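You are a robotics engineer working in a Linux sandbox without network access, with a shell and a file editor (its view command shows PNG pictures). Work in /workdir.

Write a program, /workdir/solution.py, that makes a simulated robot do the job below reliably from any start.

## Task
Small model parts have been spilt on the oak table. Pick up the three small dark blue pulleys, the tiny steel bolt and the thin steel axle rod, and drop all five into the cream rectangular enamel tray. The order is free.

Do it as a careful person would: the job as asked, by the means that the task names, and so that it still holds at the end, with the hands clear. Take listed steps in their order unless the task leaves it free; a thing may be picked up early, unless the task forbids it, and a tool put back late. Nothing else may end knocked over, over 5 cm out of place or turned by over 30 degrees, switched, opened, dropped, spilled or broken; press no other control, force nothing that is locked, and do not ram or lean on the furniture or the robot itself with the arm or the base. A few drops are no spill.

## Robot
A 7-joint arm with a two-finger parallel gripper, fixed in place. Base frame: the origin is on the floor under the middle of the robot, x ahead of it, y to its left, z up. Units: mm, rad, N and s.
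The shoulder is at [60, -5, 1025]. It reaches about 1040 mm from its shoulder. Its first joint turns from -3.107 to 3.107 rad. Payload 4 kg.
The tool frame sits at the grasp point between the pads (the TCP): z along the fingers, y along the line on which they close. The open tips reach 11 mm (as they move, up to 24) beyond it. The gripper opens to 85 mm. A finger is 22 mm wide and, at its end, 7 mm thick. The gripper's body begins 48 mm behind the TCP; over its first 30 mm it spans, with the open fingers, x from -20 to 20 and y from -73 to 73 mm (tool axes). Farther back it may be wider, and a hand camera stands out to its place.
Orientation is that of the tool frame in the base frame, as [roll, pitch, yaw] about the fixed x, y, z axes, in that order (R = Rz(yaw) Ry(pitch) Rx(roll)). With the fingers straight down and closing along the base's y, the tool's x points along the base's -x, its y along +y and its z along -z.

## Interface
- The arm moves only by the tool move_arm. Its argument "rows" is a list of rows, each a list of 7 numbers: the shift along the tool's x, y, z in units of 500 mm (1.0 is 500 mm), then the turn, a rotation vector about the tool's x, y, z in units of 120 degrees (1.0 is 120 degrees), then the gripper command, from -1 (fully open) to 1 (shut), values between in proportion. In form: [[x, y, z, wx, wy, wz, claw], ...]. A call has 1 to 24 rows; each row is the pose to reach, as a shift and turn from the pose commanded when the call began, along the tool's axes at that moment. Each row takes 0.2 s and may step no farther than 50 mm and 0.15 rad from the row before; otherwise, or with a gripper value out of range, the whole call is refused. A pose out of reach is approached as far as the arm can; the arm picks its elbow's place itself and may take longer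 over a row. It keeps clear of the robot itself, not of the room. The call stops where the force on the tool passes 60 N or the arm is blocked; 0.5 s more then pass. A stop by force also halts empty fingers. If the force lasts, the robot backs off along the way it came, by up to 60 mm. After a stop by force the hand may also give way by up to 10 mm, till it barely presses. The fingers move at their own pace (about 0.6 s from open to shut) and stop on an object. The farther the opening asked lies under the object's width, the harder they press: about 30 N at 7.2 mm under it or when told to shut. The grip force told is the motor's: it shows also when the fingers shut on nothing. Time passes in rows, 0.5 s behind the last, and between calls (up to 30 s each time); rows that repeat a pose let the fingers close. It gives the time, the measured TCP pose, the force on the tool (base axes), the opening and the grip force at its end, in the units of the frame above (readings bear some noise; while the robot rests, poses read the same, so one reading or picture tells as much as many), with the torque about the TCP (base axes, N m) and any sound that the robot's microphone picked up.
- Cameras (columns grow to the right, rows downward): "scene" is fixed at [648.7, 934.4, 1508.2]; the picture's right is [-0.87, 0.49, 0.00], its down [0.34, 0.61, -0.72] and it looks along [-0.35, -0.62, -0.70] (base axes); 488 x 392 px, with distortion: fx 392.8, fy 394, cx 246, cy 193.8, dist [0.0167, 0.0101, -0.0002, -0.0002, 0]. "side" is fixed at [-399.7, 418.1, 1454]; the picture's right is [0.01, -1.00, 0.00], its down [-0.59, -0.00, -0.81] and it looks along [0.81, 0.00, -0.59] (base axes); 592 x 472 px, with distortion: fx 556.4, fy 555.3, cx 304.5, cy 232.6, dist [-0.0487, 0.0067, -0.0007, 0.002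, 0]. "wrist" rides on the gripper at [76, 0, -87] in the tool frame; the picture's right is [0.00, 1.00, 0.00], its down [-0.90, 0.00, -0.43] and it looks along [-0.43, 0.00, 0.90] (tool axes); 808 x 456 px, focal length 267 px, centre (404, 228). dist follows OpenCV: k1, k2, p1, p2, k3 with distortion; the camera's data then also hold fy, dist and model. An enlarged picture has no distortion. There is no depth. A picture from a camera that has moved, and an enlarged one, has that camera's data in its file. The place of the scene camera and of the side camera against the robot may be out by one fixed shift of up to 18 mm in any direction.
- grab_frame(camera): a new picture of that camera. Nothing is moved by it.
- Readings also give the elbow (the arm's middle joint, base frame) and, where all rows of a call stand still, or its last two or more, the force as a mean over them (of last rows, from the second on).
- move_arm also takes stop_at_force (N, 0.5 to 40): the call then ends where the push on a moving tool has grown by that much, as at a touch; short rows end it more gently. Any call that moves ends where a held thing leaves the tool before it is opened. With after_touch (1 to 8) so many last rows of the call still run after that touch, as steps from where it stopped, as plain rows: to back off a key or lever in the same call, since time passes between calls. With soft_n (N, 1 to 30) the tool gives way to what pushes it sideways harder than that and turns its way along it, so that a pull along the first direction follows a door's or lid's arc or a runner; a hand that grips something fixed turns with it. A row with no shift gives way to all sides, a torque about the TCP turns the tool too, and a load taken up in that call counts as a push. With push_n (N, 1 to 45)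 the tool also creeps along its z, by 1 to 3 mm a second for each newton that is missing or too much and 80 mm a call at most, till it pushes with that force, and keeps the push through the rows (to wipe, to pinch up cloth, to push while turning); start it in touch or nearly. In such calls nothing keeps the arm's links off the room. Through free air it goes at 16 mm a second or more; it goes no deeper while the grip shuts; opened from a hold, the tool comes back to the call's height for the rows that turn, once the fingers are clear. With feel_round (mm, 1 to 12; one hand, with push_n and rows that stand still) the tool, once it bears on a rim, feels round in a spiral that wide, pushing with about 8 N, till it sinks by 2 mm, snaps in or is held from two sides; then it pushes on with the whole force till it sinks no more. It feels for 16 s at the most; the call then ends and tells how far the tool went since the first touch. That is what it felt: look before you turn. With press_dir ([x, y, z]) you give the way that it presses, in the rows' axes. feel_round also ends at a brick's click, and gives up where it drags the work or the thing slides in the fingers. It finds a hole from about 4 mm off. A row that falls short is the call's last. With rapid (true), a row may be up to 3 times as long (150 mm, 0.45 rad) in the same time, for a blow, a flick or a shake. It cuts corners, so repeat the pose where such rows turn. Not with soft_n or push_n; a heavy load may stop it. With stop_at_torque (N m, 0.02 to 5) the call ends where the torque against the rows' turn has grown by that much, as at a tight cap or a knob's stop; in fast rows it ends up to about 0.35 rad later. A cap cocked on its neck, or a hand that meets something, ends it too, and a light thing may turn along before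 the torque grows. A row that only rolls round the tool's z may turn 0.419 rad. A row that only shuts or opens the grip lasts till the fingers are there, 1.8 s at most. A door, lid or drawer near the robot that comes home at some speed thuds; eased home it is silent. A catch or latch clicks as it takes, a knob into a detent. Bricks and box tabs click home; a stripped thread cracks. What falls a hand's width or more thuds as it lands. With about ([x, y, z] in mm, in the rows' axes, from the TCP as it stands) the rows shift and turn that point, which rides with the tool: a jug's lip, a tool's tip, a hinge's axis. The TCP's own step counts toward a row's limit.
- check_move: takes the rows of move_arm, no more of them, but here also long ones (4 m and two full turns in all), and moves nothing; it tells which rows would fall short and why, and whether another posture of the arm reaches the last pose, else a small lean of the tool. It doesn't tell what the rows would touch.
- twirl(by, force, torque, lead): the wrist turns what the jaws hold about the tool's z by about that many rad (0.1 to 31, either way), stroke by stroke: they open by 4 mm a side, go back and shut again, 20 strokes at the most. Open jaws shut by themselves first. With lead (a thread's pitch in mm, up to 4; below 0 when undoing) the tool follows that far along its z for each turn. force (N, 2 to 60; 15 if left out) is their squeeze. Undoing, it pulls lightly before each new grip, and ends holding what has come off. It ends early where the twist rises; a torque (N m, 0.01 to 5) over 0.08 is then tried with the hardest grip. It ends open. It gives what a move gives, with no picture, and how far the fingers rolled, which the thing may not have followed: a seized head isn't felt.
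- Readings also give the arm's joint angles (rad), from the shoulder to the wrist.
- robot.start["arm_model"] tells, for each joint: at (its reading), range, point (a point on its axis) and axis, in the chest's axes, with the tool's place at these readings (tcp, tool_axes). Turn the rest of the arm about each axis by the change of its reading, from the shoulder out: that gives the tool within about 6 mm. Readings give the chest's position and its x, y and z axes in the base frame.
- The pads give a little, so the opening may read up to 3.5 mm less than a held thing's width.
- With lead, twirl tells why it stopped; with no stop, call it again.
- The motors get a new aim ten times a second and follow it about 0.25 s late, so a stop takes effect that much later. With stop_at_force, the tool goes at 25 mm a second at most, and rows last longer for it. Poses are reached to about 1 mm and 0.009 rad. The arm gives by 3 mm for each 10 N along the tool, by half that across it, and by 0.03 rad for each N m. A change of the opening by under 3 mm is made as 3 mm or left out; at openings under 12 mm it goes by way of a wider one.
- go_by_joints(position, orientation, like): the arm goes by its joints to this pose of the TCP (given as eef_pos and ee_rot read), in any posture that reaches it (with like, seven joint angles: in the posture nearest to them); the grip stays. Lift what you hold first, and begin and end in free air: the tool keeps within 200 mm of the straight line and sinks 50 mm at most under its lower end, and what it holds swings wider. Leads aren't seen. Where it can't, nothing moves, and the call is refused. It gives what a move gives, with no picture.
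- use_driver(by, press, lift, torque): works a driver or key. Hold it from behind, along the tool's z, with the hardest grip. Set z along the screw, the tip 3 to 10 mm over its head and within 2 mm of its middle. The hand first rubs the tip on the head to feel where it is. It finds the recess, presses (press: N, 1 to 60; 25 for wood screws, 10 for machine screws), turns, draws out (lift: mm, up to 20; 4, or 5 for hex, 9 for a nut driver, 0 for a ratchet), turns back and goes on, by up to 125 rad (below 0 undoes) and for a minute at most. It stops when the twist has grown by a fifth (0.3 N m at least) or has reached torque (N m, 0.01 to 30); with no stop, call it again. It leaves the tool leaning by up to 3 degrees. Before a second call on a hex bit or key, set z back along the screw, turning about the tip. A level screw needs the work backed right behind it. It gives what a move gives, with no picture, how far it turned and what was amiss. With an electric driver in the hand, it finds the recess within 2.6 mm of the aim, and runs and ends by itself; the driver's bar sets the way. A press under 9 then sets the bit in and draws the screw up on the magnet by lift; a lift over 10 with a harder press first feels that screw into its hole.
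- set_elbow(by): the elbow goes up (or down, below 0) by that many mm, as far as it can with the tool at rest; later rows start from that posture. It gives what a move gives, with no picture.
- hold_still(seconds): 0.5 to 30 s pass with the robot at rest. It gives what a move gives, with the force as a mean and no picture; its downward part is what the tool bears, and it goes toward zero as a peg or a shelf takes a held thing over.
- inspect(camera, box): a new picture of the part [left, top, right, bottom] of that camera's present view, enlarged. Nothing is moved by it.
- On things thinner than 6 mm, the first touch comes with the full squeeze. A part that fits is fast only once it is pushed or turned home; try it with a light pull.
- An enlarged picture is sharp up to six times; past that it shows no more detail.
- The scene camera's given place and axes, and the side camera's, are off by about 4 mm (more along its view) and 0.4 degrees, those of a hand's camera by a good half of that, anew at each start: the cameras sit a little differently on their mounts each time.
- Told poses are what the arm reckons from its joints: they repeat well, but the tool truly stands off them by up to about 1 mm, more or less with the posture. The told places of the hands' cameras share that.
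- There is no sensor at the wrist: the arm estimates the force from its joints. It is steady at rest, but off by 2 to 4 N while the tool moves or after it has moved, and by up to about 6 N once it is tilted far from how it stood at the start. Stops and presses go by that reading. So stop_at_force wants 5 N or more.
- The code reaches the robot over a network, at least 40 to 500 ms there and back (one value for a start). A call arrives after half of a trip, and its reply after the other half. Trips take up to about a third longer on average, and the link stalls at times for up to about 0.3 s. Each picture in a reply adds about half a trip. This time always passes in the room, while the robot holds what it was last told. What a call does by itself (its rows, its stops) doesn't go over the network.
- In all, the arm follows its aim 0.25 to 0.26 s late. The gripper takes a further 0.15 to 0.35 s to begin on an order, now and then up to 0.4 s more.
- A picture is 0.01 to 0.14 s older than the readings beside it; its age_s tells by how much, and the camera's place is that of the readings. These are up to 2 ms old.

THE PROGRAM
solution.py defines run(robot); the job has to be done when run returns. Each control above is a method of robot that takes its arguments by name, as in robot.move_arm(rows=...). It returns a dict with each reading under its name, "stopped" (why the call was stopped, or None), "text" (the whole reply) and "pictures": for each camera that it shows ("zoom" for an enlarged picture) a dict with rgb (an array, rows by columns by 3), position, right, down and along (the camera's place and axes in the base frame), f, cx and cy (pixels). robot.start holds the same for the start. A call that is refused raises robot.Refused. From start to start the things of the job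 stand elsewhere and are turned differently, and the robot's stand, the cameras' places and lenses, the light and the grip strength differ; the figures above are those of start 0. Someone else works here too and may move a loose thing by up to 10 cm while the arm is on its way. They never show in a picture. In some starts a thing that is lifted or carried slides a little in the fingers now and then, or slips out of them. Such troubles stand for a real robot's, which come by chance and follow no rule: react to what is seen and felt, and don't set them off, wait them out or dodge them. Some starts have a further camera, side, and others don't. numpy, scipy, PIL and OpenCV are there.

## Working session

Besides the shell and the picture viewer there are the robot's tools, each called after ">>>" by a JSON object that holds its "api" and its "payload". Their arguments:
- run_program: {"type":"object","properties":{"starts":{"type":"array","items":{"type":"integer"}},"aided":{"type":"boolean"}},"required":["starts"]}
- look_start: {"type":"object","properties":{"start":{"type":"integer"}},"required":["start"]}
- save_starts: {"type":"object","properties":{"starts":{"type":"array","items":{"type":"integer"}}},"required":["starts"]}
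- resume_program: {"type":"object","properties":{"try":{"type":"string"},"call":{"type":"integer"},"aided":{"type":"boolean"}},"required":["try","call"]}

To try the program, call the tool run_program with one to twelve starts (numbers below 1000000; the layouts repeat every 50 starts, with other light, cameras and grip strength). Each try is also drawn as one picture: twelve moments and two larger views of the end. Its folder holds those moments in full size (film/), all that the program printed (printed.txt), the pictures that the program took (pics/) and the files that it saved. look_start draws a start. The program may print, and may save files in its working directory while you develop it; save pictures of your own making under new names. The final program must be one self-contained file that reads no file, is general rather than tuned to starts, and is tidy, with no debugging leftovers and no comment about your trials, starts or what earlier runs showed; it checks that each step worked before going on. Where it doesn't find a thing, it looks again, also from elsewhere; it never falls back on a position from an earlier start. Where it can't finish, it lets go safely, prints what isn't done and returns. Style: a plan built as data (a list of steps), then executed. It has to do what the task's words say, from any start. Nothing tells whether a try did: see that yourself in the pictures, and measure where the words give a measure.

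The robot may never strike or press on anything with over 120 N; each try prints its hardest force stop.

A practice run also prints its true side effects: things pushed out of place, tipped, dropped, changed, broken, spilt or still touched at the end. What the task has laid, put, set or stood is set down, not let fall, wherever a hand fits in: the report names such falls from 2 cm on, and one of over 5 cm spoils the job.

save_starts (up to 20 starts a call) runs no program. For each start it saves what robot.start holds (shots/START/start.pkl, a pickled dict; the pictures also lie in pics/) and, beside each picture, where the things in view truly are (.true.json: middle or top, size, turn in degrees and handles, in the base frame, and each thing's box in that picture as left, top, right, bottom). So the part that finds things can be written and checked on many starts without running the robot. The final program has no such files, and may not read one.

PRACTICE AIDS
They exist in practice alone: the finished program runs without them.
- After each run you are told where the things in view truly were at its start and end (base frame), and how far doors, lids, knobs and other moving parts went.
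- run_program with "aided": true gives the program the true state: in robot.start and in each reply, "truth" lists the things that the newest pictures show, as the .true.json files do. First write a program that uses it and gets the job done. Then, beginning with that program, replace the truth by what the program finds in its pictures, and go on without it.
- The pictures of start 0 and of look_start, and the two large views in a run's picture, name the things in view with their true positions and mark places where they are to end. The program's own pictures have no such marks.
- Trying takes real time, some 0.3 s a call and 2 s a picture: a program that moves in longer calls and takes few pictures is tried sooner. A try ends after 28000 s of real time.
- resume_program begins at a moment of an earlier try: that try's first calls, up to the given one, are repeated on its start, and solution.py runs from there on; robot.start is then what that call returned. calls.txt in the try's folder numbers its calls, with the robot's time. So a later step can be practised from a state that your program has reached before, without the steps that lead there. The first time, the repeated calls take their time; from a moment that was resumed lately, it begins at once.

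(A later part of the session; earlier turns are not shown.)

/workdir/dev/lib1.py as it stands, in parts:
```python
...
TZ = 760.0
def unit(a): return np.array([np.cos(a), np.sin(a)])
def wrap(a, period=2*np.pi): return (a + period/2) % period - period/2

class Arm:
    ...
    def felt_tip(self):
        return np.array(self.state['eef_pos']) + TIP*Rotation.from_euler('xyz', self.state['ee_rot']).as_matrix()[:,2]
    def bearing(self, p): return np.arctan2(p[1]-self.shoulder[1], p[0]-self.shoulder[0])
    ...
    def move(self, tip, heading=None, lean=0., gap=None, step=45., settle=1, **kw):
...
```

```bash
cd /workdir; cat dev/lib1.py - > solution.py <<'E'
def run(robot):
    arm=Arm(robot)
    L=[0,0]
    base=arm.frame
    def frame(tip,heading,lean=0.):
        return (Rotation.from_euler('z',heading)*Rotation.from_rotvec(np.radians([L[1],-L[0],0])*lean)).as_matrix()@np.diag([1.,-1,-1])
    def st(tag):
        r=arm.state; R=Rotation.from_euler('xyz', r['ee_rot']).as_matrix()
        return '%s z%.1f g%.1f F%.0f%s |'%(tag,arm.felt_tip()[2]-760,r['finger_gap'],r['wrist_force'][2],' STOP' if r['stopped'] else '')
    def axle():
        t=[t for t in robot.grab_frame(camera='wrist')['truth'] if 'axle' in t['name']][0]
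        return np.array(t['centre'][:2]), np.radians(t['yaw']+90)
    arm.move([672,200,TZ+80],0)
    arm.frame=frame
    for ly,lx,press in ((0,0,-.5),(10,0,0),(15,0,0),(15,0,2),(20,0,2),(27,0,2),(0,4,2),(0,6,2),(0,8,2),(0,8,4),(0,10,4),(0,12,4),(10,4.5,2),(10,6.5,3),(18,3,2),(18,5,3)):
        c,a=axle(); b=arm.bearing(c); h=b+wrap(a-b,np.pi); L[:]=ly,lx
        out='ly %g lx %g press %g %s %d: '%(ly,lx,press,c,np.degrees(a))
        arm.move([*c,TZ+12],h,1,gap=14)
        arm.move([*c,TZ-5],h,1,step=2,settle=0,stop_at_force=6); out+=st('touch')
        z=arm.tip[2]
        arm.move(arm.tip-[0,0,press],h,1,settle=0)
        arm.move(arm.tip,h,1,gap=0,settle=3); out+=st('closed')
        arm.move([*c,TZ+25],h,1,step=10); out+=st('lifted')
        if arm.state['finger_gap']>2:
            arm.move([*c,z+1.5],h,1,step=10); arm.move(arm.tip,h,1,gap=14,settle=3)
        arm.move([*c,TZ+60],h,0)
        print(out)
    for step in (2,5,10):
        c,a=axle(); n=unit(a+np.pi/2); h=a+np.pi/2
        h=arm.bearing(c)+wrap(h-arm.bearing(c),np.pi); n=unit(h); L[:]=10,0
        arm.move([*(c+22*n),TZ+60],h,0,gap=30)
        arm.move([*(c+22*n),TZ+12],h,1)
        arm.move([*(c+22*n),TZ-5],h,1,step=2,settle=0,stop_at_force=6)
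        arm.move(arm.tip+[0,0,.5],h,1)
        arm.move([*(c-12*n),arm.tip[2]],h,1,step=step)
        arm.move(arm.tip+[0,0,60],h,0)
        c2,a2=axle(); print('rake',step,c,c2,(c2-c)@n,np.degrees(a2-a))
E
```

```text
(no output)
```

>>> {"api": "run_program", "payload": {"starts": [0], "aided": true}}

```text
start 0: the program ran to its end; ended at 199 s after 156 calls; force stops 0; side effects: none; picture: runs/006_start0/film.png
truly, at the start (base frame, mm): small blue pulley middle [162.0, 562.0, 765.0], turned 12.0 degrees; enamel parts tray middle [350.0, 452.0, 772.0], turned 29.0 degrees; small blue pulley middle [543.0, 376.0, 765.0], turned 110.0 degrees; small blue pulley middle [167.0, 704.0, 765.0], turned -143.0 degrees; medium steel axle middle [672.0, 200.0, 762.0], turned 84.0 degrees
truly, at the end (base frame, mm): small blue pulley middle [162.0, 562.0, 765.0], turned 12.0 degrees; enamel parts tray middle [350.0, 452.0, 772.0], turned 29.0 degrees; small blue pulley middle [543.0, 376.0, 765.0], turned 110.0 degrees; small blue pulley middle [167.0, 704.0, 765.0], turned -143.0 degrees; medium steel axle middle [658.0, 110.0, 762.0], turned -95.0 degrees; knurled brush cap middle [737.0, 444.0, 814.0], turned -45.0 degrees; electric motor middle [765.0, 433.0, 792.0], turned -45.0 degrees; electric motor shaft middle [736.0, 443.0, 792.0], turned to 0.0 degrees (shut 0.0, open 360.0); smooth black clockwork motor middle [958.0, 380.0, 798.0], turned 20.0 degrees; medium perforated strip middle [576.0, 506.0, 761.0], turned -41.0 degrees; crackle black clockwork motor middle [924.0, 424.0, 798.0], turned 20.0 degrees; nickel motor brake lever middle [811.0, 499.0, 808.0], turned to -0.0 degrees (shut 0.0, open 20.0); smooth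 black clockwork motor drive shaft middle [976.0, 386.0, 830.0], turned to 0.0 degrees (shut 0.0, open 360.0); crackle black clockwork motor drive shaft middle [942.0, 431.0, 830.0], turned to 0.0 degrees (shut 0.0, open 360.0); nickel motor reversing lever middle [833.0, 508.0, 856.0], turned to -0.0 degrees (shut 0.0, open 24.0); riveted black clockwork motor middle [897.0, 477.0, 798.0], turned 21.0 degrees
truly, parts that move: electric motor shaft turns from 0 (shut) to 360 (open) degrees: 0 at the start, 0 to 0 on the way, 0 at the end; nickel motor brake lever turns from 0 (shut) to 20 (open) degrees: -0 at the start, -0 to -0 on the way, -0 at the end; nickel motor reversing lever turns from 0 (shut) to 24 (open) degrees: -0 at the start, -0 to -0 on the way, -0 at the end; crackle black clockwork motor drive shaft turns from 0 (shut) to 360 (open) degrees: 0 at the start, 0 to 0 on the way, 0 at the end; brown motor brake lever turns from 0 (shut) to 20 (open) degrees: -0 at the start, -0 to -0 on the way, -0 at the end; smooth black clockwork motor drive shaft turns from 0 (shut) to 360 (open) degrees: 0 at the start, 0 to 0 on the way, 0 at the end; electric motor reversing lever turns from 0 (shut) to 28 (open) degrees: 0 at the start, 0 to 0 on the way, 0 at the end; outer terminal nut turns from 0 (shut) to 360 (open) degrees: -0 at the start, -0 to -0 on the way, -0 at the end
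ly 0 lx 0 press -0.5 [672. 200.] 174: touch z0.5 g14.4 F1 STOP |closed z0.4 g4.1 F0 |lifted z24.9 g4.1 F-2 |
ly 10 lx 0 press 0 [672. 200.] 174: touch z2.2 g14.1 F0 STOP |closed z2.3 g4.1 F1 |lifted z24.7 g4.1 F-2 |
ly 15 lx 0 press 0 [673. 201.] 174: touch z3.3 g14.1 F1 STOP |closed z3.2 g4.1 F-1 |lifted z25.3 g4.1 F-1 |
ly 15 lx 0 press 2 [672. 201.] 174: touch z3.3 g14.1 F-0 STOP |closed z2.9 g4.1 F3 |lifted z23.5 g4.1 F-1 |
ly 20 lx 0 press 2 [672. 201.] 174: touch z4.1 g14.1 F1 STOP |closed z3.9 g4.1 F3 |lifted z23.6 g0.0 F-2 STOP |
ly 27 lx 0 press 2 [670. 201.] 175: touch z5.4 g14.1 F2 STOP |closed z5.1 g4.1 F3 |lifted z23.9 g4.1 F-1 |
ly 0 lx 4 press 2 [669. 201.] 175: touch z1.4 g14.1 F1 STOP |closed z0.5 g4.1 F3 |lifted z24.4 g4.1 F-2 |
ly 0 lx 6 press 2 [669. 201.] 175: touch z1.7 g14.1 F2 STOP |closed z3.4 g0.0 F4 |lifted z17.1 g0.0 F-3 STOP |
ly 0 lx 8 press 2 [669. 202.] -4: touch z2.0 g14.1 F2 STOP |closed z3.3 g0.0 F7 |lifted z23.0 g0.0 F-2 |
ly 0 lx 8 press 4 [669. 204.] -4: touch z2.0 g14.1 F2 STOP |closed z3.3 g0.0 F8 |lifted z22.3 g0.0 F-1 |
ly 0 lx 10 press 4 [669. 205.] -6: touch z2.5 g14.1 F1 STOP |closed z3.6 g0.0 F5 |lifted z22.5 g0.0 F-2 |
ly 0 lx 12 press 4 [670. 206.] -6: touch z3.0 g14.1 F1 STOP |closed z3.4 g0.0 F6 |lifted z20.9 g0.0 F-1 STOP |
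ly 10 lx 4.5 press 2 [670. 206.] -6: touch z3.2 g14.1 F1 STOP |closed z2.8 g3.7 F4 |lifted z24.0 g3.7 F-1 |
ly 10 lx 6.5 press 3 [669. 206.] -6: touch z3.7 g14.1 F1 STOP |closed z5.7 g0.0 F1 STOP |lifted z24.3 g0.0 F-0 |
ly 18 lx 3 press 2 [669. 210.] 174: touch z4.3 g14.1 F1 STOP |closed z4.1 g4.1 F3 |lifted z24.3 g4.1 F-2 |
ly 18 lx 5 press 3 [668. 210.] 175: touch z4.5 g14.1 F1 STOP |closed z4.5 g3.7 F5 |lifted z23.8 g3.7 F-1 |
rake 2 [668. 211.] [665. 182.] -29.151113472903596 0.0
rake 5 [665. 182.] [661. 145.] -37.20782680038522 -180.0
rake 10 [661. 145.] [658. 110.] -35.12828166145407 0.0
```

```bash
cd /workdir; cat dev/lib1.py - > solution.py <<'E'
def run(robot):
    arm=Arm(robot)
    L=[0,0]
    def frame(tip,heading,lean=0.):
        return (Rotation.from_euler('z',heading)*Rotation.from_rotvec(np.radians([L[1],-L[0],0])*lean)).as_matrix()@np.diag([1.,-1,-1])
    def st(tag):
        r=arm.state
        return '%s z%.1f g%.1f F%.0f%s |'%(tag,arm.felt_tip()[2]-760,r['finger_gap'],r['wrist_force'][2],' STOP' if r['stopped'] else '')
    def find(name,c):
        arm.move([*(c-25*unit(arm.heading)),TZ+70],lean=0)
        ts=[t for t in robot.grab_frame(camera='wrist')['truth'] if name in t['name']]
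        t=min(ts,key=lambda t:np.linalg.norm(np.array(t['centre'][:2])-c))
        return np.array(t['centre'][:2]),t
    c=np.array([450,272.]); home=np.array([590,290.])
    arm.move([*c,TZ+80],0.5)
    arm.frame=frame
    rng=np.random.default_rng(0)
    for name,g,tests in (('bolt',24,[(0,0,0,0),(0,0,1,0),(0,0,-3.5,0),(10,0,0,0),(10,4,0,0),(18,0,0,0),(18,5,0,0),(0,0,0,35),(0,0,0,35),(0,0,1,35),(0,0,0,35),(10,0,0,35),(10,4,0,35),(18,0,0,35),(18,5,0,35),(18,5,1,35),(0,0,0,0)]),
                       ('pulley',42,[(0,0,0,35),(15,0,0,35),(25,4,0,35),(0,0,0,60)])):
      if name=='pulley': c=np.array([543,376.]); home=np.array([543,376.])
      for ly,off,press,drop in tests:
        c0=c; c,t=find(name,c); L[:]=ly,0; h=0.5+rng.uniform(-.8,.8)
        out='%s moved %.0f z%g yaw%g tilt%g | ly %g off %g press %g h%d: '%(name,np.linalg.norm(c-c0),t['centre'][2]-760,t['yaw'],t['tilt'],ly,off,press,np.degrees(h))
        p=c+off*unit(h)
        arm.move([*p,TZ+16],h,1,gap=g)
        arm.move([*p,TZ-5],h,1,step=2,settle=0,stop_at_force=6); out+=st('touch')
        z=arm.tip[2]
        if press: arm.move(arm.tip-[0,0,press],h,1,settle=0)
        arm.move(arm.tip,h,1,gap=0,settle=3); out+=st('closed')
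        arm.move([*p,TZ+37],h,1,step=10); out+=st('lifted')
        if arm.state['finger_gap']>2:
            arm.move([*home,TZ+37],h,1,step=25); out+=st('carried')
            if arm.state['finger_gap']>2: arm.move([*home,max(z+1.5+max(0,-press),TZ+drop)],h,1,step=10)
            c=arm.tip[:2]-off*unit(h)
            arm.move(arm.tip,h,1,gap=g,settle=3)
        arm.move([*arm.tip[:2],TZ+50],h,1)
        print(out,'drop',drop)
      c0=c; c,t=find(name,c); print(np.linalg.norm(c-c0),t)
E
```

```text
(no output)
```

>>> {"api": "run_program", "payload": {"starts": [0], "aided": true}}

```text
start 0: the program ran to its end; ended at 290 s after 210 calls; force stops 0; side effects: none; picture: runs/007_start0/film.png
truly, at the start (base frame, mm): small blue pulley middle [162.0, 562.0, 765.0], turned 12.0 degrees; enamel parts tray middle [350.0, 452.0, 772.0], turned 29.0 degrees; small blue pulley middle [543.0, 376.0, 765.0], turned 110.0 degrees; small blue pulley middle [167.0, 704.0, 765.0], turned -143.0 degrees; medium steel axle middle [672.0, 200.0, 762.0], turned 84.0 degrees
truly, at the end (base frame, mm): small blue pulley middle [162.0, 562.0, 765.0], turned 12.0 degrees; enamel parts tray middle [350.0, 452.0, 772.0], turned 29.0 degrees; small blue pulley middle [543.0, 376.0, 765.0], turned 139.0 degrees; small blue pulley middle [167.0, 704.0, 765.0], turned -143.0 degrees; small steel bolt middle [590.0, 289.0, 763.0], turned -139.0 degrees; medium steel axle middle [672.0, 200.0, 762.0], turned 84.0 degrees; medium perforated strip middle [576.0, 506.0, 761.0], turned -41.0 degrees; knurled brush cap middle [737.0, 444.0, 814.0], turned -45.0 degrees; electric motor shaft middle [736.0, 443.0, 792.0], turned to 0.0 degrees (shut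 0.0, open 360.0); brass flywheel middle [505.0, 619.0, 764.0], turned -45.0 degrees; electric motor middle [765.0, 433.0, 792.0], turned -45.0 degrees; tie-on ticket middle [579.0, 619.0, 760.0], turned 160.0 degrees; red thread middle [663.0, 592.0, 763.0]; red motor brake lever middle [729.0, 595.0, 788.0], turned to -0.0 degrees (shut 0.0, open 14.0); brown motor brake lever middle [769.0, 553.0, 808.0], turned to -0.0 degrees (shut 0.0, open 20.0); nickel motor brake lever middle [811.0, 499.0, 808.0], turned to -0.0 degrees (shut 0.0, open 20.0)
truly, parts that move: electric motor shaft turns from 0 (shut) to 360 (open) degrees: 0 at the start, 0 to 0 on the way, 0 at the end; brown motor brake lever turns from 0 (shut) to 20 (open) degrees: -0 at the start, -0 to -0 on the way, -0 at the end; nickel motor brake lever turns from 0 (shut) to 20 (open) degrees: -0 at the start, -0 to -0 on the way, -0 at the end; red motor brake lever turns from 0 (shut) to 14 (open) degrees: -0 at the start, -0 to -0 on the way, -0 at the end; nickel motor reversing lever turns from 0 (shut) to 24 (open) degrees: -0 at the start, -0 to -0 on the way, -0 at the end; red motor reversing lever turns from 0 (shut) to 16 (open) degrees: -0 at the start, -0 to -0 on the way, -0 at the end
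ed 1 z4 yaw-5 tilt0 | ly 0 off 0 press 0 h49: touch z0.3 g24.1 F2 STOP |closed z2.4 g4.1 F3 |lifted z36.1 g4.1 F-3 |carried z35.9 g4.1 F-1 | drop 35
bolt moved 1 z4 yaw-23 tilt0 | ly 0 off 0 press 0 h32: touch z0.1 g24.1 F2 STOP |closed z0.5 g7.0 F0 |lifted z37.3 g7.0 F-1 |carried z37.0 g7.0 F-2 | drop 35
bolt moved 0 z4 yaw-26 tilt0 | ly 0 off 0 press 1 h68: touch z-0.2 g24.1 F1 STOP |closed z0.8 g8.1 F5 |lifted z36.7 g8.1 F-1 |carried z36.3 g8.1 F-1 | drop 35
bolt moved 0 z4 yaw-27 tilt0 | ly 0 off 0 press 0 h57: touch z-0.1 g24.4 F0 STOP |closed z0.2 g8.1 F0 |lifted z36.9 g8.1 F-2 |carried z36.7 g8.1 F-2 | drop 35
bolt moved 1 z4 yaw-9 tilt0 | ly 10 off 0 press 0 h-16: touch z2.1 g24.1 F2 STOP |closed z3.2 g4.1 F3 |lifted z36.4 g4.1 F-2 |carried z36.1 g4.1 F-1 | drop 35
bolt moved 0 z4 yaw-16 tilt0 | ly 10 off 4 press 0 h61: touch z1.9 g24.1 F0 STOP |closed z3.0 g6.7 F1 |lifted z36.9 g6.7 F-2 |carried z36.4 g6.7 F-1 | drop 35
bolt moved 15 z4 yaw9 tilt0 | ly 18 off 0 press 0 h-14: touch z3.4 g24.1 F1 STOP |closed z3.8 g4.1 F0 |lifted z37.4 g0.0 F-1 STOP | drop 35
bolt moved 7 z4 yaw51 tilt0 | ly 18 off 5 press 0 h49: touch z3.2 g24.1 F2 STOP |closed z3.5 g6.7 F0 |lifted z37.1 g6.7 F-1 |carried z37.3 g6.7 F0 | drop 35
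bolt moved 27 z3 yaw-170 tilt105 | ly 18 off 5 press 1 h-1: touch z3.5 g24.1 F1 STOP |closed z7.2 g0.0 F8 |lifted z35.0 g0.0 F-2 | drop 35
bolt moved 8 z3 yaw-133 tilt105 | ly 0 off 0 press 0 h61: touch z-0.1 g24.1 F0 STOP |closed z0.2 g10.4 F0 |lifted z36.8 g10.4 F-2 |carried z37.0 g10.4 F-1 | drop 0
0.9620331017576901 {'name': 'small steel bolt', 'centre': [590.0, 289.0, 763.0], 'size': [8.0, 7.0, 9.0], 'yaw': -139.0, 'tilt': 105, 'foot_top_z': [757.0, 769.0]}
pulley moved 0 z5 yaw110 tilt0 | ly 0 off 0 press 0 h32: touch z-1.6 g41.4 F6 |closed z-0.1 g0.0 F8 |lifted z34.7 g0.0 F-2 | drop 35
pulley moved 74 z5 yaw117 tilt0 | ly 15 off 0 press 0 h10: touch z1.0 g42.9 F2 STOP |closed z3.1 g22.9 F4 |lifted z36.2 g22.9 F-1 |carried z36.9 g22.9 F-0 | drop 35
pulley moved 33 z5 yaw135 tilt0 | ly 25 off 4 press 0 h21: touch z3.1 g42.2 F2 STOP |closed z4.7 g22.6 F3 |lifted z37.2 g22.6 F-2 |carried z36.6 g22.6 F0 | drop 35
pulley moved 2 z5 yaw129 tilt0 | ly 0 off 0 press 0 h-14: touch z-1.4 g42.5 F1 STOP |closed z0.2 g23.7 F2 |lifted z36.2 g23.7 F-2 |carried z36.4 g23.7 F-1 | drop 60
0.03978586364224397 {'name': 'small blue pulley', 'centre': [543.0, 376.0, 765.0], 'size': [24.0, 24.0, 10.0], 'yaw': 139.0, 'tilt': 0, 'foot_top_z': [760.0, 770.0]}
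```

```bash
cd /workdir; head -8 runs/007_start0/printed.txt
```

```text
bolt moved 0 z4 yaw1 tilt0 | ly 0 off 0 press 0 h41: touch z0.1 g24.4 F1 STOP |closed z0.4 g8.1 F1 |lifted z36.1 g8.1 F-2 |carried z37.0 g8.1 F-1 | drop 0
bolt moved 1 z4 yaw-3 tilt0 | ly 0 off 0 press 1 h7: touch z0.1 g24.4 F1 STOP |closed z0.6 g7.8 F4 |lifted z36.5 g4.1 F-2 |carried z36.3 g4.1 F-1 | drop 0
bolt moved 2 z4 yaw0 tilt0 | ly 0 off 0 press -3.5 h-13: touch z0.2 g24.1 F1 STOP |closed z3.4 g4.1 F-0 |lifted z37.3 g4.1 F-2 |carried z37.0 g4.1 F-2 | drop 0
bolt moved 1 z4 yaw-1 tilt0 | ly 10 off 0 press 0 h-15: touch z2.1 g24.1 F1 STOP |closed z3.3 g4.1 F2 |lifted z36.6 g4.1 F-2 |carried z36.1 g4.1 F-1 | drop 0
bolt moved 0 z4 yaw-7 tilt0 | ly 10 off 4 press 0 h57: touch z2.0 g24.1 F2 STOP |closed z2.1 g7.0 F2 |lifted z36.9 g7.0 F-2 |carried z37.0 g7.0 F-1 | drop 0
bolt moved 1 z4 yaw-5 tilt0 | ly 18 off 0 press 0 h66: touch z3.4 g24.1 F2 STOP |closed z3.7 g3.7 F1 |lifted z36.4 g3.7 F-1 |carried z37.2 g3.7 F-1 | drop 0
bolt moved 1 z4 yaw-6 tilt0 | ly 18 off 5 press 0 h38: touch z3.2 g24.1 F2 STOP |closed z4.9 g4.1 F2 |lifted z36.4 g4.1 F-0 |carried z36.6 g4.1 F-1 | drop 0
bolt moved 1 z4 yaw-5 tilt0 | ly 0 off 0 press 0 h49: touch z0.3 g24.1 F2 STOP |closed z2.4 g4.1 F3 |lifted z36.1 g4.1 F-3 |carried z35.9 g4.1 F-1 | drop 35
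```

```bash
cd /workdir; cat > dev/tab.py <<'E'
import numpy as np, cv2, pickle, time
def unit(a): return np.array([np.cos(a), np.sin(a)])
def rectify(picture, origin, du, dv, shape):
    cam = np.array([picture['right'], picture['down'], picture['along']])
    f = picture['f']
    K = np.array([[f,0,picture['cx']-.5],[0,f,picture['cy']-.5],[0,0,1]])
    H = K @ cam @ np.column_stack([du, dv, origin-picture['position']])
    rgb = picture['rgb']
    clear = np.zeros(rgb.shape[:2], np.float32); clear[1:max(1,min(rgb.shape[0]-1,int(picture['cy']+.07*f))),1:-1] = 1
    fl = cv2.INTER_LINEAR|cv2.WARP_INVERSE_MAP
    return cv2.warpPerspective(rgb.astype(np.float32), H, shape[::-1], flags=fl), cv2.warpPerspective(clear, H, shape[::-1], flags=fl) > .99
def find_edge(picture, z):
    rgb = picture['rgb'].astype(np.float32)
    rows, cols = np.mgrid[0:456:2, 0:808:2]
    rays = (picture['along'] + np.multiply.outer((cols+.5-picture['cx'])/picture['f'], picture['right']) + np.multiply.outer((rows+.5-picture['cy'])/picture['f'], picture['down']))
    s = (z-picture['position'][2])/rays[...,2]
    xy = picture['position'][:2] + s[...,None]*rays[...,:2]
    px = rgb[rows, cols]
    use = (s>0) & (np.linalg.norm(xy,axis=-1)<1100) & (px[...,0]>70)
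    xy, oak = xy[use], (px[...,0]-px[...,2])[use]
    def step(angle, size, n):
        k = ((xy@unit(angle)+1100)/size).astype(int)
        cnt = np.convolve(np.bincount(k), np.ones(n)); tot = np.convolve(np.bincount(k, oak), np.ones(n))
        mean = tot/np.maximum(cnt,1)
        sc = (mean[n:]-mean[:-n])*np.sqrt(np.minimum(cnt[n:],cnt[:-n]))
        d = (np.arange(len(sc))+1)*size-1100
        sc[d<150]=0
        i = sc.argmax()
        return sc[i], angle, d[i]
    _, a, d = max(step(a, 5, 6) for a in np.radians(np.arange(0,360,2)))
    return max(step(x, 1.5, 6) for x in a+np.radians(np.arange(-2.5,2.5,.1)))
if __name__=='__main__':
  for i in range(30):
    s=pickle.load(open(f'shots/{i}/start.pkl','rb')); t=time.time()
    sc,a,d=find_edge(s['pictures']['wrist'],760)
    print(i,round(sc),round(np.degrees(a),1),d,round(time.time()-t,2))
E
python3 dev/tab.py
```

```text
0 817 44.5 475.0 0.21
1 961 4.9 166.0 0.16
2 712 45.3 793.0 0.13
3 635 45.3 802.0 0.18
4 443 45.6 742.0 0.17
5 519 44.8 463.0 0.16
6 639 43.8 520.0 0.12
7 903 -0.1 160.0 0.14
8 1140 4.4 169.0 0.17
9 546 44.4 421.0 0.12
10 493 45.5 464.5 0.15
11 785 44.3 476.5 0.18
12 692 45.2 532.0 0.19
13 294 95.9 482.5 0.22
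14 955 44.3 472.0 0.15
15 583 45.0 530.5 0.13
16 671 45.2 742.0 0.15
17 1528 1.8 167.5 0.16
18 888 45.7 512.5 0.18
19 393 12.4 178.0 0.15
20 1375 2.0 169.0 0.17
21 646 44.9 634.0 0.17
22 692 44.2 476.5 0.19
23 773 43.9 520.0 0.15
24 569 9.4 155.5 0.15
25 679 44.8 581.5 0.15
26 608 45.3 742.0 0.15
27 558 44.5 416.5 0.15
28 822 3.9 169.0 0.15
29 637 44.8 466.0 0.16
```

```bash
cd /workdir; cat > dev/tab2.py <<'E'
import numpy as np, cv2, pickle, time
from tab import *
out=[]
for i in range(30):
    s=pickle.load(open(f'shots/{i}/start.pkl','rb')); p=s['pictures']['wrist']
    rgb=cv2.GaussianBlur(p['rgb'].astype(np.float32),(0,0),2)
    y=rgb[...,1]-rgb[...,2]
    top=np.percentile(y,93)
    m=(y>.62*top).astype(np.uint8)
    m=cv2.morphologyEx(m,cv2.MORPH_OPEN,np.ones((5,5)))
    im=p['rgb'].copy(); im[m>0]=im[m>0]*.5+np.array([0,120,0])
    out.append(cv2.resize(im,None,fx=.4,fy=.4,interpolation=cv2.INTER_AREA))
M=np.vstack([np.hstack(out[k*5:k*5+5]) for k in range(6)])
cv2.imwrite('v/a.png',M[...,::-1])
E
python3 dev/tab2.py
```

```text
(no output)
```

View /workdir/v/a.png

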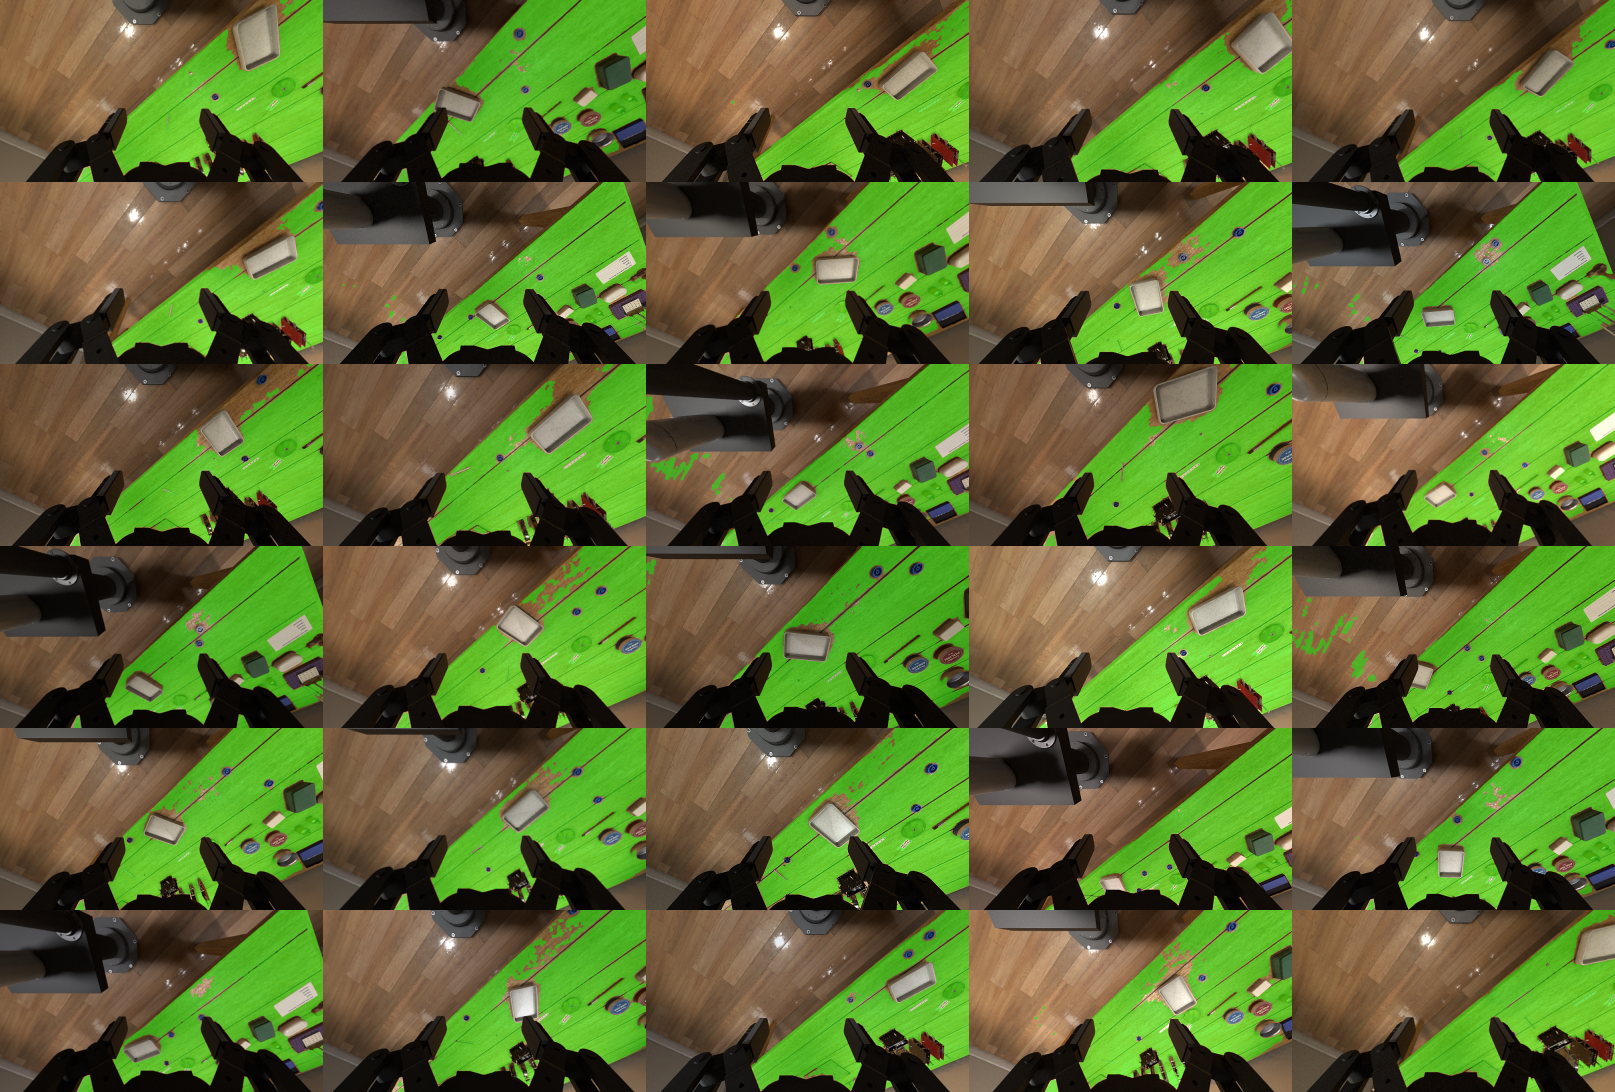

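```bash
cd /workdir; cat > dev/base.py <<'E'
from collections import namedtuple

import cv2
import numpy as np
from scipy.spatial.transform import Rotation

TIP = 24.0
FULL_GAP = 85.0
CAMERA = np.array([76.0, 0.0, -87.0 - TIP])
FRAME = (808, 456)


def unit(angle):
    return np.array([np.cos(angle), np.sin(angle)])


def wrap(angle, period=2 * np.pi):
    return (angle + period / 2) % period - period / 2


def nearest_turn(angle, reference, period=2 * np.pi):
    return reference + wrap(angle - reference, period)


class Arm:
    def __init__(self, robot):
        self.robot, self.state, self.gap = robot, robot.start, FULL_GAP
        model = robot.start["arm_model"]
        joints = np.array(model["point"])
        self.shoulder = np.array(robot.start["chest position"]) + [*joints[0, :2], joints[1, 2]]
        self.stretch = np.linalg.norm(joints[3] - joints[1]) + np.linalg.norm(joints[5] - joints[3]) - 6
        self.hand = np.linalg.norm(model["tcp"] - joints[5]) + TIP
        self.heading = self.bearing(self.state["eef_pos"]) + self.state["joint angles"][6]
        self.pose = self.measured()

    def measured(self):
        axes = Rotation.from_euler("xyz", self.state["ee_rot"]).as_matrix()
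        fingers = axes[:, 2]
        tilt = fingers[:2] / np.sinc(np.arccos(min(1.0, -fingers[2])) / np.pi)
        side = self.axes([0, 0, 0, 0, *tilt]) @ np.diag([1, -1, -1])
        side = side.T @ axes[:, 0]
        heading = nearest_turn(np.arctan2(side[1], side[0]), self.heading)
        return np.array([*(self.state["eef_pos"] + TIP * fingers), heading, *tilt])

    @staticmethod
    def axes(pose):
        turn = Rotation.from_rotvec([pose[5], -pose[4], 0]) * Rotation.from_euler("z", pose[3])
        return turn.as_matrix() @ np.diag([1.0, -1.0, -1.0])

    def bearing(self, point):
        return np.arctan2(point[1] - self.shoulder[1], point[0] - self.shoulder[0])

    def least_tilt(self, tip, tilt, direction):
        tilts = tilt + np.outer(np.radians(np.arange(0, 50, 0.1)), direction)
        lean = np.linalg.norm(tilts, axis=1)
        fingers = np.column_stack([tilts * np.sinc(lean / np.pi)[:, None], -np.cos(lean)])
        span = np.linalg.norm(tip - self.hand * fingers - self.shoulder, axis=1)
        return tilts[np.argmax(span <= max(self.stretch, span.min()))]

    def reachable(self, pose):
        return np.array([*pose[:4], *self.least_tilt(pose[:3], pose[4:], unit(self.bearing(pose)))])

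    def path(self, goal, step):
        count = max(1, int(np.ceil(np.linalg.norm(goal[:3] - self.pose[:3]) / step)))
        while True:
            poses = [self.pose] + [self.reachable(p) for p in np.linspace(self.pose, goal, count + 1)[1:]]
            turns = Rotation.from_matrix([self.axes(p) for p in poses])
            if (turns[:-1].inv() * turns[1:]).magnitude().max() < 0.14:
                return poses[1:]
            count += 1

    def move(self, tip=None, heading=None, tilt=None, gap=None, step=45.0, settle=1, **guard):
        goal = self.pose.copy()
        for place, value in ((slice(0, 3), tip), (3, heading), (slice(4, 6), tilt)):
            if value is not None:
                goal[place] = value
        if gap is not None:
            self.gap = gap
        poses = self.path(goal, step)
        poses += poses[-1:] * settle
        for first in range(0, len(poses), 24):
            batch = poses[first:first + 24]
            start = self.axes(self.pose)
            rows = []
            for pose in batch:
                axes = self.axes(pose)
                shift = pose[:3] - self.pose[:3] - TIP * (axes[:, 2] - start[:, 2])
                turn = Rotation.from_matrix(start.T @ axes).as_rotvec()
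                rows.append([*(start.T @ shift / 500), *(turn / np.radians(120)), 1 - 2 * self.gap / FULL_GAP])
            self.state = self.robot.move_arm(rows=np.array(rows).tolist(), **guard)
            self.heading = batch[-1][3]
            error = self.measured() - batch[-1]
            if self.state["stopped"] or np.linalg.norm(error[:3]) > 8:
                self.pose = self.measured()
                return False
            self.pose = batch[-1] + 0.4 * error
        return True

    def place_camera(self, position, heading, lean=0.0, gap=None):
        pose = np.array([*position, heading, *(lean * unit(heading))])
        aim = pose
        for _ in range(5):
            pose[:3] = position - self.axes(aim) @ CAMERA
            aim = self.reachable(pose)
        return self.move(pose[:3], heading, pose[4:], gap, settle=2)


def homography(picture, origin, across, along):
    lens = np.array([[picture["f"], 0, picture["cx"] - 0.5], [0, picture["f"], picture["cy"] - 0.5], [0, 0, 1]])
    axes = np.array([picture["right"], picture["down"], picture["along"]])
    return lens @ axes @ np.column_stack([[*across, 0], [*along, 0], origin - picture["position"]])


def oak_mask(picture):
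    rgb = cv2.GaussianBlur(picture["rgb"].astype(np.float32), (0, 0), 2)
    yellow = rgb[..., 1] - rgb[..., 2]
    mask = (yellow > 0.62 * np.percentile(yellow, 93)).astype(np.uint8)
    return cv2.morphologyEx(mask, cv2.MORPH_OPEN, np.ones((5, 5))) > 0


def rays(picture, mask):
    rows, cols = np.nonzero(mask)
    offsets = np.column_stack([cols + 0.5 - picture["cx"], rows + 0.5 - picture["cy"]]) / picture["f"]
    return picture["along"] + offsets @ np.array([picture["right"], picture["down"]])


def on_plane(picture, mask, height):
    lines = rays(picture, mask)
    return picture["position"][:2] + lines[:, :2] * (height - picture["position"][2]) / lines[:, 2:]


def detail(picture):
    grey = np.log(picture["rgb"].astype(np.float32).mean(axis=2) + 10)
    return cv2.GaussianBlur(grey, (0, 0), 1) - cv2.GaussianBlur(grey, (0, 0), 5)


def measure_table(first, second):
    top = cv2.morphologyEx(oak_mask(first).astype(np.uint8), cv2.MORPH_CLOSE, np.ones((9, 9)))
    top[FRAME[1] // 2:] = 0
    top = cv2.erode(top, np.ones((9, 9))) > 0
    a, b = detail(first), detail(second)

    def agreement(height):
        plane = np.array([0, 0, height]), [1, 0], [0, 1]
        warp = homography(second, *plane) @ np.linalg.inv(homography(first, *plane))
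        moved = cv2.warpPerspective(b, warp, FRAME, flags=cv2.INTER_LINEAR | cv2.WARP_INVERSE_MAP)
        return np.corrcoef(a[top], moved[top])[0, 1]

    height = max(first["position"][2] - np.arange(300, 700, 3), key=agreement)
    height = max(height + np.arange(-3, 3, 0.5), key=agreement)
    seams = on_plane(first, top & (a < np.percentile(a[top], 3)), height)

    def sharpness(angle):
        depth = seams @ unit(angle)
        return (np.bincount(((depth - depth.min()) / 3).astype(int)) ** 2).sum()

    angle = max(np.radians(np.arange(0, 180, 0.1)), key=sharpness)
    oak = on_plane(first, oak_mask(first), height)
    middle = np.median(oak, axis=0)
    angle = nearest_turn(angle, np.arctan2(middle[1], middle[0]), np.pi)
    counts, bounds = np.histogram(oak @ unit(angle), np.arange(0, 1200, 4))
    edge = bounds[np.argmax(counts > 0.35 * np.percentile(counts, 90))]
    return height, angle, edge, agreement(height)
E
cat dev/base.py - > dev/aided2.py <<'E'

import json
def run(robot):
    arm=Arm(robot); log=[]; known={}; calls=[0]
    def note(r,tag):
        p=list(r['pictures'].values())[0]
        log.append(dict(tag=tag,truth=[t for t in r['truth'] if any(k in t['name'] for k in ('pulley','bolt','axle','tray'))],pos=p['position'].tolist(),cx=p['cx'],cy=p['cy'],gap=arm.state['finger_gap']))
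        json.dump(dict(log=log,table=known.get('table')),open('log.json','w'))
        for nm in set(t['name'] for t in r['truth']): known[nm]=[t for t in r['truth'] if t['name']==nm]
        return p
    def st(tag):
        r=arm.state
        return '%s z%.1f g%.1f F%.0f%s |'%(tag,arm.measured()[2]-760,r['finger_gap'],r['wrist_force'][2],' STOP '+r['stopped'][:50] if r['stopped'] else '')
    p=robot.start['pictures']['wrist']
    ray=np.median(rays(p,oak_mask(p)),axis=0)
    b=arm.bearing(p['position']+400*ray)
    pics=[]
    for r in (500,580):
        arm.place_camera([*(arm.shoulder[:2]+r*unit(b)),arm.shoulder[2]+200],b,np.radians(20))
        pics.append(note(robot.grab_frame(camera='wrist'),'overview'))
    TZ,ang,edge,q=measure_table(*pics); known['table']=[float(x) for x in (TZ,ang,edge)]
    print('bearing %.0f table %.1f %.2f %.0f q %.2f'%(np.degrees(b),TZ,np.degrees(ang),edge,q))
    V,U=unit(ang),unit(ang-np.pi/2)
    for u in (-480,-160,160,480):
        c=V*(edge+90)+U*(u+arm.shoulder[:2]@U)
        arm.place_camera([*c,TZ+430],ang,np.radians(20))
        for box in ([274,0,534,147],[274,125,534,272]):
            note(robot.inspect(camera='wrist',box=box),'tile')
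    TZ=760
    tray=known['enamel parts tray'][0]
    todo=[('pulley',t) for t in known['small blue pulley']]+[('bolt',t) for t in known.get('small steel bolt',[])]+[('axle',known['medium steel axle'][0])]
    slots=[(-45,-12),(-15,-12),(15,-12),(45,-12),(0,24)]
    for (kind,t),slot in zip(todo,slots):
      for attempt in range(3):
        c=np.array(t['centre'][:2]); b=arm.bearing(c)
        gap=dict(axle=18,pulley=42,bolt=24)[kind]
        h=nearest_turn(np.radians(t['yaw']+90),b,np.pi) if kind=='axle' else b
        arm.move([*arm.pose[:2],max(arm.pose[2],TZ+90)],settle=0)
        arm.place_camera([*(c+35*unit(h)),TZ+210],h,gap=gap)
        note(robot.inspect(camera='wrist',box=[234,60,574,252]),'close_'+kind)
        t=min(known[t['name']],key=lambda x:np.linalg.norm(np.array(x['centre'][:2])-c)); out='%s moved %.0f tilt %s '%(kind,np.linalg.norm(c-t['centre'][:2]),t['tilt']); c=np.array(t['centre'][:2])
        b=arm.bearing(c); off=0
        if kind=='axle':
            h=nearest_turn(np.radians(t['yaw']+90),b,np.pi)
            if np.linalg.norm(c-arm.shoulder[:2])>725: off=-22
        p=c+off*unit(h)
        side=unit(nearest_turn(h+np.pi/2,b,np.pi))
        tilt=arm.least_tilt([*p,TZ+15],np.radians(3)*side*(off!=0),unit(h))
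        out+='tilt %.1f '%np.degrees(np.linalg.norm(tilt))
        arm.move([*p,TZ+16],h,tilt)
        arm.move([*p,TZ-6],step=2,settle=0,stop_at_force=6); out+=st('touch')
        arm.move(arm.pose[:3]+[0,0,dict(axle=-1,bolt=0,pulley=2.5)[kind]],settle=0)
        arm.move(gap=0,settle=3); out+=st('closed')
        arm.move([*p,TZ+38],step=10); out+=st('lifted')
        ok=arm.state['finger_gap']>2
        if ok:
            tc=np.array(tray['centre'][:2]); ta=np.radians(tray['yaw']); bt=arm.bearing(tc)
            ht=nearest_turn(ta,bt,np.pi)
            arm.move([*tc,TZ+38],ht,(0,0),step=30); out+=st('carried')
            ok=arm.state['finger_gap']>2
        if ok:
            note(robot.grab_frame(camera='wrist'),'carry_'+kind)
            tray=known['enamel parts tray'][0]; out+=' tray moved %.0f '%np.linalg.norm(tc-tray['centre'][:2]); tc=np.array(tray['centre'][:2]); ta=np.radians(tray['yaw']); ht=nearest_turn(ta,bt,np.pi)
            p=tc+slot[0]*unit(ta)+slot[1]*unit(ta+np.pi/2)+off*unit(ht)
            arm.move([*p,TZ+38],ht)
            arm.move([*p,TZ+9],step=5,stop_at_force=7); out+=st('lowered')
            arm.move(gap=max(13,arm.state['finger_gap']+9),settle=3)
            arm.move([*p,TZ+60],settle=0)
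            hv=nearest_turn(ta+np.pi/2,bt,np.pi)
            arm.place_camera([*(tc+25*unit(hv)),TZ+260],hv)
            note(robot.inspect(camera='wrist',box=[234,50,574,242]),'tray_'+kind)
        else:
            arm.move([*arm.pose[:2],TZ+90],gap=gap,settle=0); c=arm.pose[:2].copy()
            arm.place_camera([*(c+40*unit(arm.heading)),TZ+300],arm.heading)
            note(robot.inspect(camera='wrist',box=[184,0,624,248]),'lost_'+kind)
            t=min(known[t['name']],key=lambda x:np.linalg.norm(np.array(x['centre'][:2])-c)); out+=' now %s, %.0f from hand'%(t['centre'],np.linalg.norm(c-t['centre'][:2]))
            d=np.array(t['centre'][:2])-tray['centre'][:2]; ta=np.radians(tray['yaw'])
            ok=t['centre'][2]<700 or (abs(d@unit(ta))<72 and abs(d@unit(ta+np.pi/2))<47)
        print(out)
        if ok: break
E
cp dev/aided2.py solution.py
```

```text
(no output)
```

>>> {"api": "run_program", "payload": {"starts": [1,3], "aided": true}}

```text
start 1: the program ran to its end; ended at 164 s after 96 calls; force stops 0; side effects: none; picture: runs/008_start1/film.png
truly, at the start (base frame, mm): small blue pulley middle [374.0, 523.0, 765.0], turned 83.0 degrees; enamel parts tray middle [432.0, 277.0, 772.0], turned 67.0 degrees; small blue pulley middle [717.0, 89.0, 765.0], turned -121.0 degrees; small blue pulley middle [198.0, 477.0, 765.0], turned -79.0 degrees; small steel bolt middle [752.0, 184.0, 764.0], turned -9.0 degrees; medium steel axle middle [563.0, 253.0, 762.0], turned 125.0 degrees; brass flywheel middle [541.0, 513.0, 764.0], turned -45.0 degrees; grease brush middle [482.0, 626.0, 765.0], turned -37.0 degrees; medium perforated strip middle [611.0, 400.0, 761.0], turned -41.0 degrees; tie-on ticket middle [614.0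, 513.0, 760.0], turned 160.0 degrees
truly, at the end (base frame, mm): small blue pulley middle [425.0, 229.0, 769.0], turned 88.0 degrees; enamel parts tray middle [432.0, 277.0, 772.0], turned 67.0 degrees; small blue pulley middle [438.0, 260.0, 769.0], turned -59.0 degrees; small blue pulley middle [448.0, 285.0, 769.0], turned -92.0 degrees; small steel bolt middle [461.0, 314.0, 768.0], turned 50.0 degrees; medium steel axle middle [410.0, 286.0, 766.0], turned 157.0 degrees; medium perforated strip middle [611.0, 400.0, 761.0], turned -41.0 degrees; brass flywheel middle [541.0, 513.0, 764.0], turned -45.0 degrees; tie-on ticket middle [614.0, 513.0, 760.0], turned 160.0 degrees; grease brush middle [482.0, 626.0, 765.0], turned -37.0 degrees; red thread middle [699.0, 486.0, 763.0]; knurled brush cap middle [772.0, 338.0, 814.0], turned -45.0 degrees; electric motor shaft middle [771.0, 337.0, 792.0], turned to 0.0 degrees (shut 0.0, open 360.0); electric motor middle [800.0, 327.0, 792.0], turned -45.0 degrees; red motor brake lever middle [764.0, 489.0, 788.0], turned to -0.0 degrees (shut 0.0, open 14.0)
truly, parts that move: electric motor shaft turns from 0 (shut) to 360 (open) degrees: 0 at the start, 0 to 0 on the way, 0 at the end; electric motor reversing lever turns from 0 (shut) to 28 (open) degrees: 0 at the start, 0 to 0 on the way, 0 at the end; red motor brake lever turns from 0 (shut) to 14 (open) degrees: -0 at the start, -0 to -0 on the way, -0 at the end; nickel motor brake lever turns from 0 (shut) to 20 (open) degrees: -0 at the start, -0 to -0 on the way, -0 at the end; nickel motor reversing lever turns from 0 (shut) to 24 (open) degrees: -0 at the start, -0 to -0 on the way, -0 at the end; brown motor brake lever turns from 0 (shut) to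 20 (open) degrees: -0 at the start, -0 to -0 on the way, -0 at the end
bearing 64 table 759.9 45.30 432 q 0.95
pulley moved 0 tilt 0 tilt 0.0 touch z-1.9 g42.4 F6 |closed z0.0 g22.4 F6 |lifted z36.5 g22.4 F1 |carried z37.1 g22.4 F1 | tray moved 0 lowered z8.5 g22.4 F2 |
pulley moved 0 tilt 0 tilt 0.0 touch z-2.0 g42.4 F1 STOP stopped in row 11: the force on the tool changed b |closed z0.0 g23.6 F0 |lifted z38.9 g23.6 F-1 |carried z37.2 g23.6 F2 | tray moved 0 lowered z8.3 g23.6 F2 |
pulley moved 0 tilt 0 tilt 0.0 touch z-1.8 g41.6 F3 STOP stopped in row 11: the force on the tool changed b |closed z0.5 g22.4 F1 |lifted z38.0 g22.4 F0 |carried z38.0 g22.4 F1 | tray moved 0 lowered z8.7 g22.4 F2 |
bolt moved 0 tilt 0 tilt 0.0 touch z-0.2 g24.4 F2 STOP stopped in row 12: the force on the tool changed b |closed z0.1 g8.0 F1 |lifted z37.5 g8.0 F1 |carried z37.8 g8.0 F1 | tray moved 0 lowered z8.6 g8.0 F1 |
axle moved 0 tilt 0 tilt 0.0 touch z0.1 g17.6 F2 STOP stopped in row 11: the force on the tool changed b |closed z0.0 g4.0 F3 |lifted z37.1 g4.0 F1 |carried z37.5 g4.0 F1 | tray moved 0 lowered z9.3 g4.0 F1 |

start 3: the program ran to its end; ended at 191 s after 103 calls; force stops 0; side effects: none; picture: runs/008_start3/film.png
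truly, at the start (base frame, mm): small blue pulley middle [256.0, 513.0, 765.0], turned -129.0 degrees; enamel parts tray middle [443.0, 453.0, 772.0], turned 55.0 degrees; small blue pulley middle [581.0, 335.0, 765.0], turned -132.0 degrees; small blue pulley middle [277.0, 706.0, 765.0], turned -43.0 degrees; medium steel axle middle [754.0, 293.0, 762.0], turned 105.0 degrees
truly, at the end (base frame, mm): small blue pulley middle [426.0, 409.0, 769.0], turned -149.0 degrees; enamel parts tray middle [442.0, 454.0, 772.0], turned 55.0 degrees; small blue pulley middle [443.0, 435.0, 769.0], turned -104.0 degrees; small blue pulley middle [460.0, 459.0, 769.0], turned -55.0 degrees; small steel bolt middle [477.0, 483.0, 768.0], turned 64.0 degrees; medium steel axle middle [482.0, 463.0, 777.0], turned 120.0 degrees; medium perforated strip middle [647.0, 506.0, 761.0], turned -41.0 degrees; brass flywheel middle [576.0, 619.0, 764.0], turned -45.0 degrees; tie-on ticket middle [650.0, 619.0, 760.0], turned 160.0 degrees; grease brush middle [517.0, 732.0, 765.0], turned -37.0 degrees; red thread middle [734.0, 592.0, 763.0]; knurled brush cap middle [807.0, 444.0, 814.0], turned -45.0 degrees; electric motor shaft middle [806.0, 443.0, 792.0], turned to 0.0 degrees (shut 0.0, open 360.0); grease tin lid middle [572.0, 799.0, 779.0], turned -45.0 degrees
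truly, parts that move: electric motor shaft turns from 0 (shut) to 360 (open) degrees: 0 at the start, 0 to 0 on the way, 0 at the end; electric motor reversing lever turns from 0 (shut) to 28 (open) degrees: 0 at the start, 0 to 0 on the way, 0 at the end; red motor brake lever turns from 0 (shut) to 14 (open) degrees: -0 at the start, -0 to -0 on the way, -0 at the end; brown motor brake lever turns from 0 (shut) to 20 (open) degrees: -0 at the start, -0 to -0 on the way, -0 at the end; nickel motor brake lever turns from 0 (shut) to 20 (open) degrees: -0 at the start, -0 to -0 on the way, -0 at the end; red motor reversing lever turns from 0 (shut) to 16 (open) degrees: -0 at the start, -0 to -0 on the way, -0 at the end; nickel motor reversing lever turns from 0 (shut) to 24 (open) degrees: -0 at the start, -0 to -0 on the way, -0 at the end; brown motor reversing lever turns from 0 (shut) to -24 (open) degrees: 0 at the start, 0 to 0 on the way, 0 at the end
bearing 28 table 762.0 45.00 528 q 0.97
pulley moved 0 tilt 0 tilt 0.0 touch z-1.7 g42.7 F3 STOP stopped in row 11: the force on the tool changed b |closed z0.6 g22.4 F2 |lifted z38.3 g22.4 F2 |carried z37.8 g22.4 F1 | tray moved 0 lowered z8.9 g22.4 F1 |
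pulley moved 0 tilt 0 tilt 0.0 touch z-1.7 g42.3 F2 STOP stopped in row 11: the force on the tool changed b |closed z0.3 g23.1 F2 |lifted z38.4 g23.1 F2 |carried z37.9 g23.1 F3 | tray moved 0 lowered z9.1 g23.1 F3 |
pulley moved 0 tilt 0 tilt 2.5 touch z-1.3 g42.3 F6 |closed z0.5 g22.4 F5 |lifted z35.5 g22.4 F1 |carried z37.1 g22.4 F0 | tray moved 0 lowered z8.3 g22.4 F1 |
bolt moved 0 tilt 0 tilt 0.4 touch z0.2 g23.4 F3 STOP stopped in row 12: the force on the tool changed b |closed z2.6 g3.8 F5 |lifted z36.9 g3.8 F2 |carried z37.2 g3.8 F-1 | tray moved 0 lowered z8.6 g3.8 F1 |
axle moved 0 tilt 0 tilt 3.1 touch z1.2 g17.8 F2 STOP stopped in row 11: the force on the tool changed b |closed z0.3 g0.0 F2 |lifted z38.0 g0.0 F2 | now [828.0, 323.0, 762.0], 102 from hand
axle moved 0 tilt 179 tilt 14.9 touch z3.5 g17.8 F3 STOP stopped in row 11: the force on the tool changed b |closed z3.1 g3.8 F4 |lifted z37.5 g3.8 F4 |carried z38.5 g0.0 F2 STOP stopped in row 14: the held thing left the tool; t | now [482.0, 463.0, 777.0], 41 from hand
```

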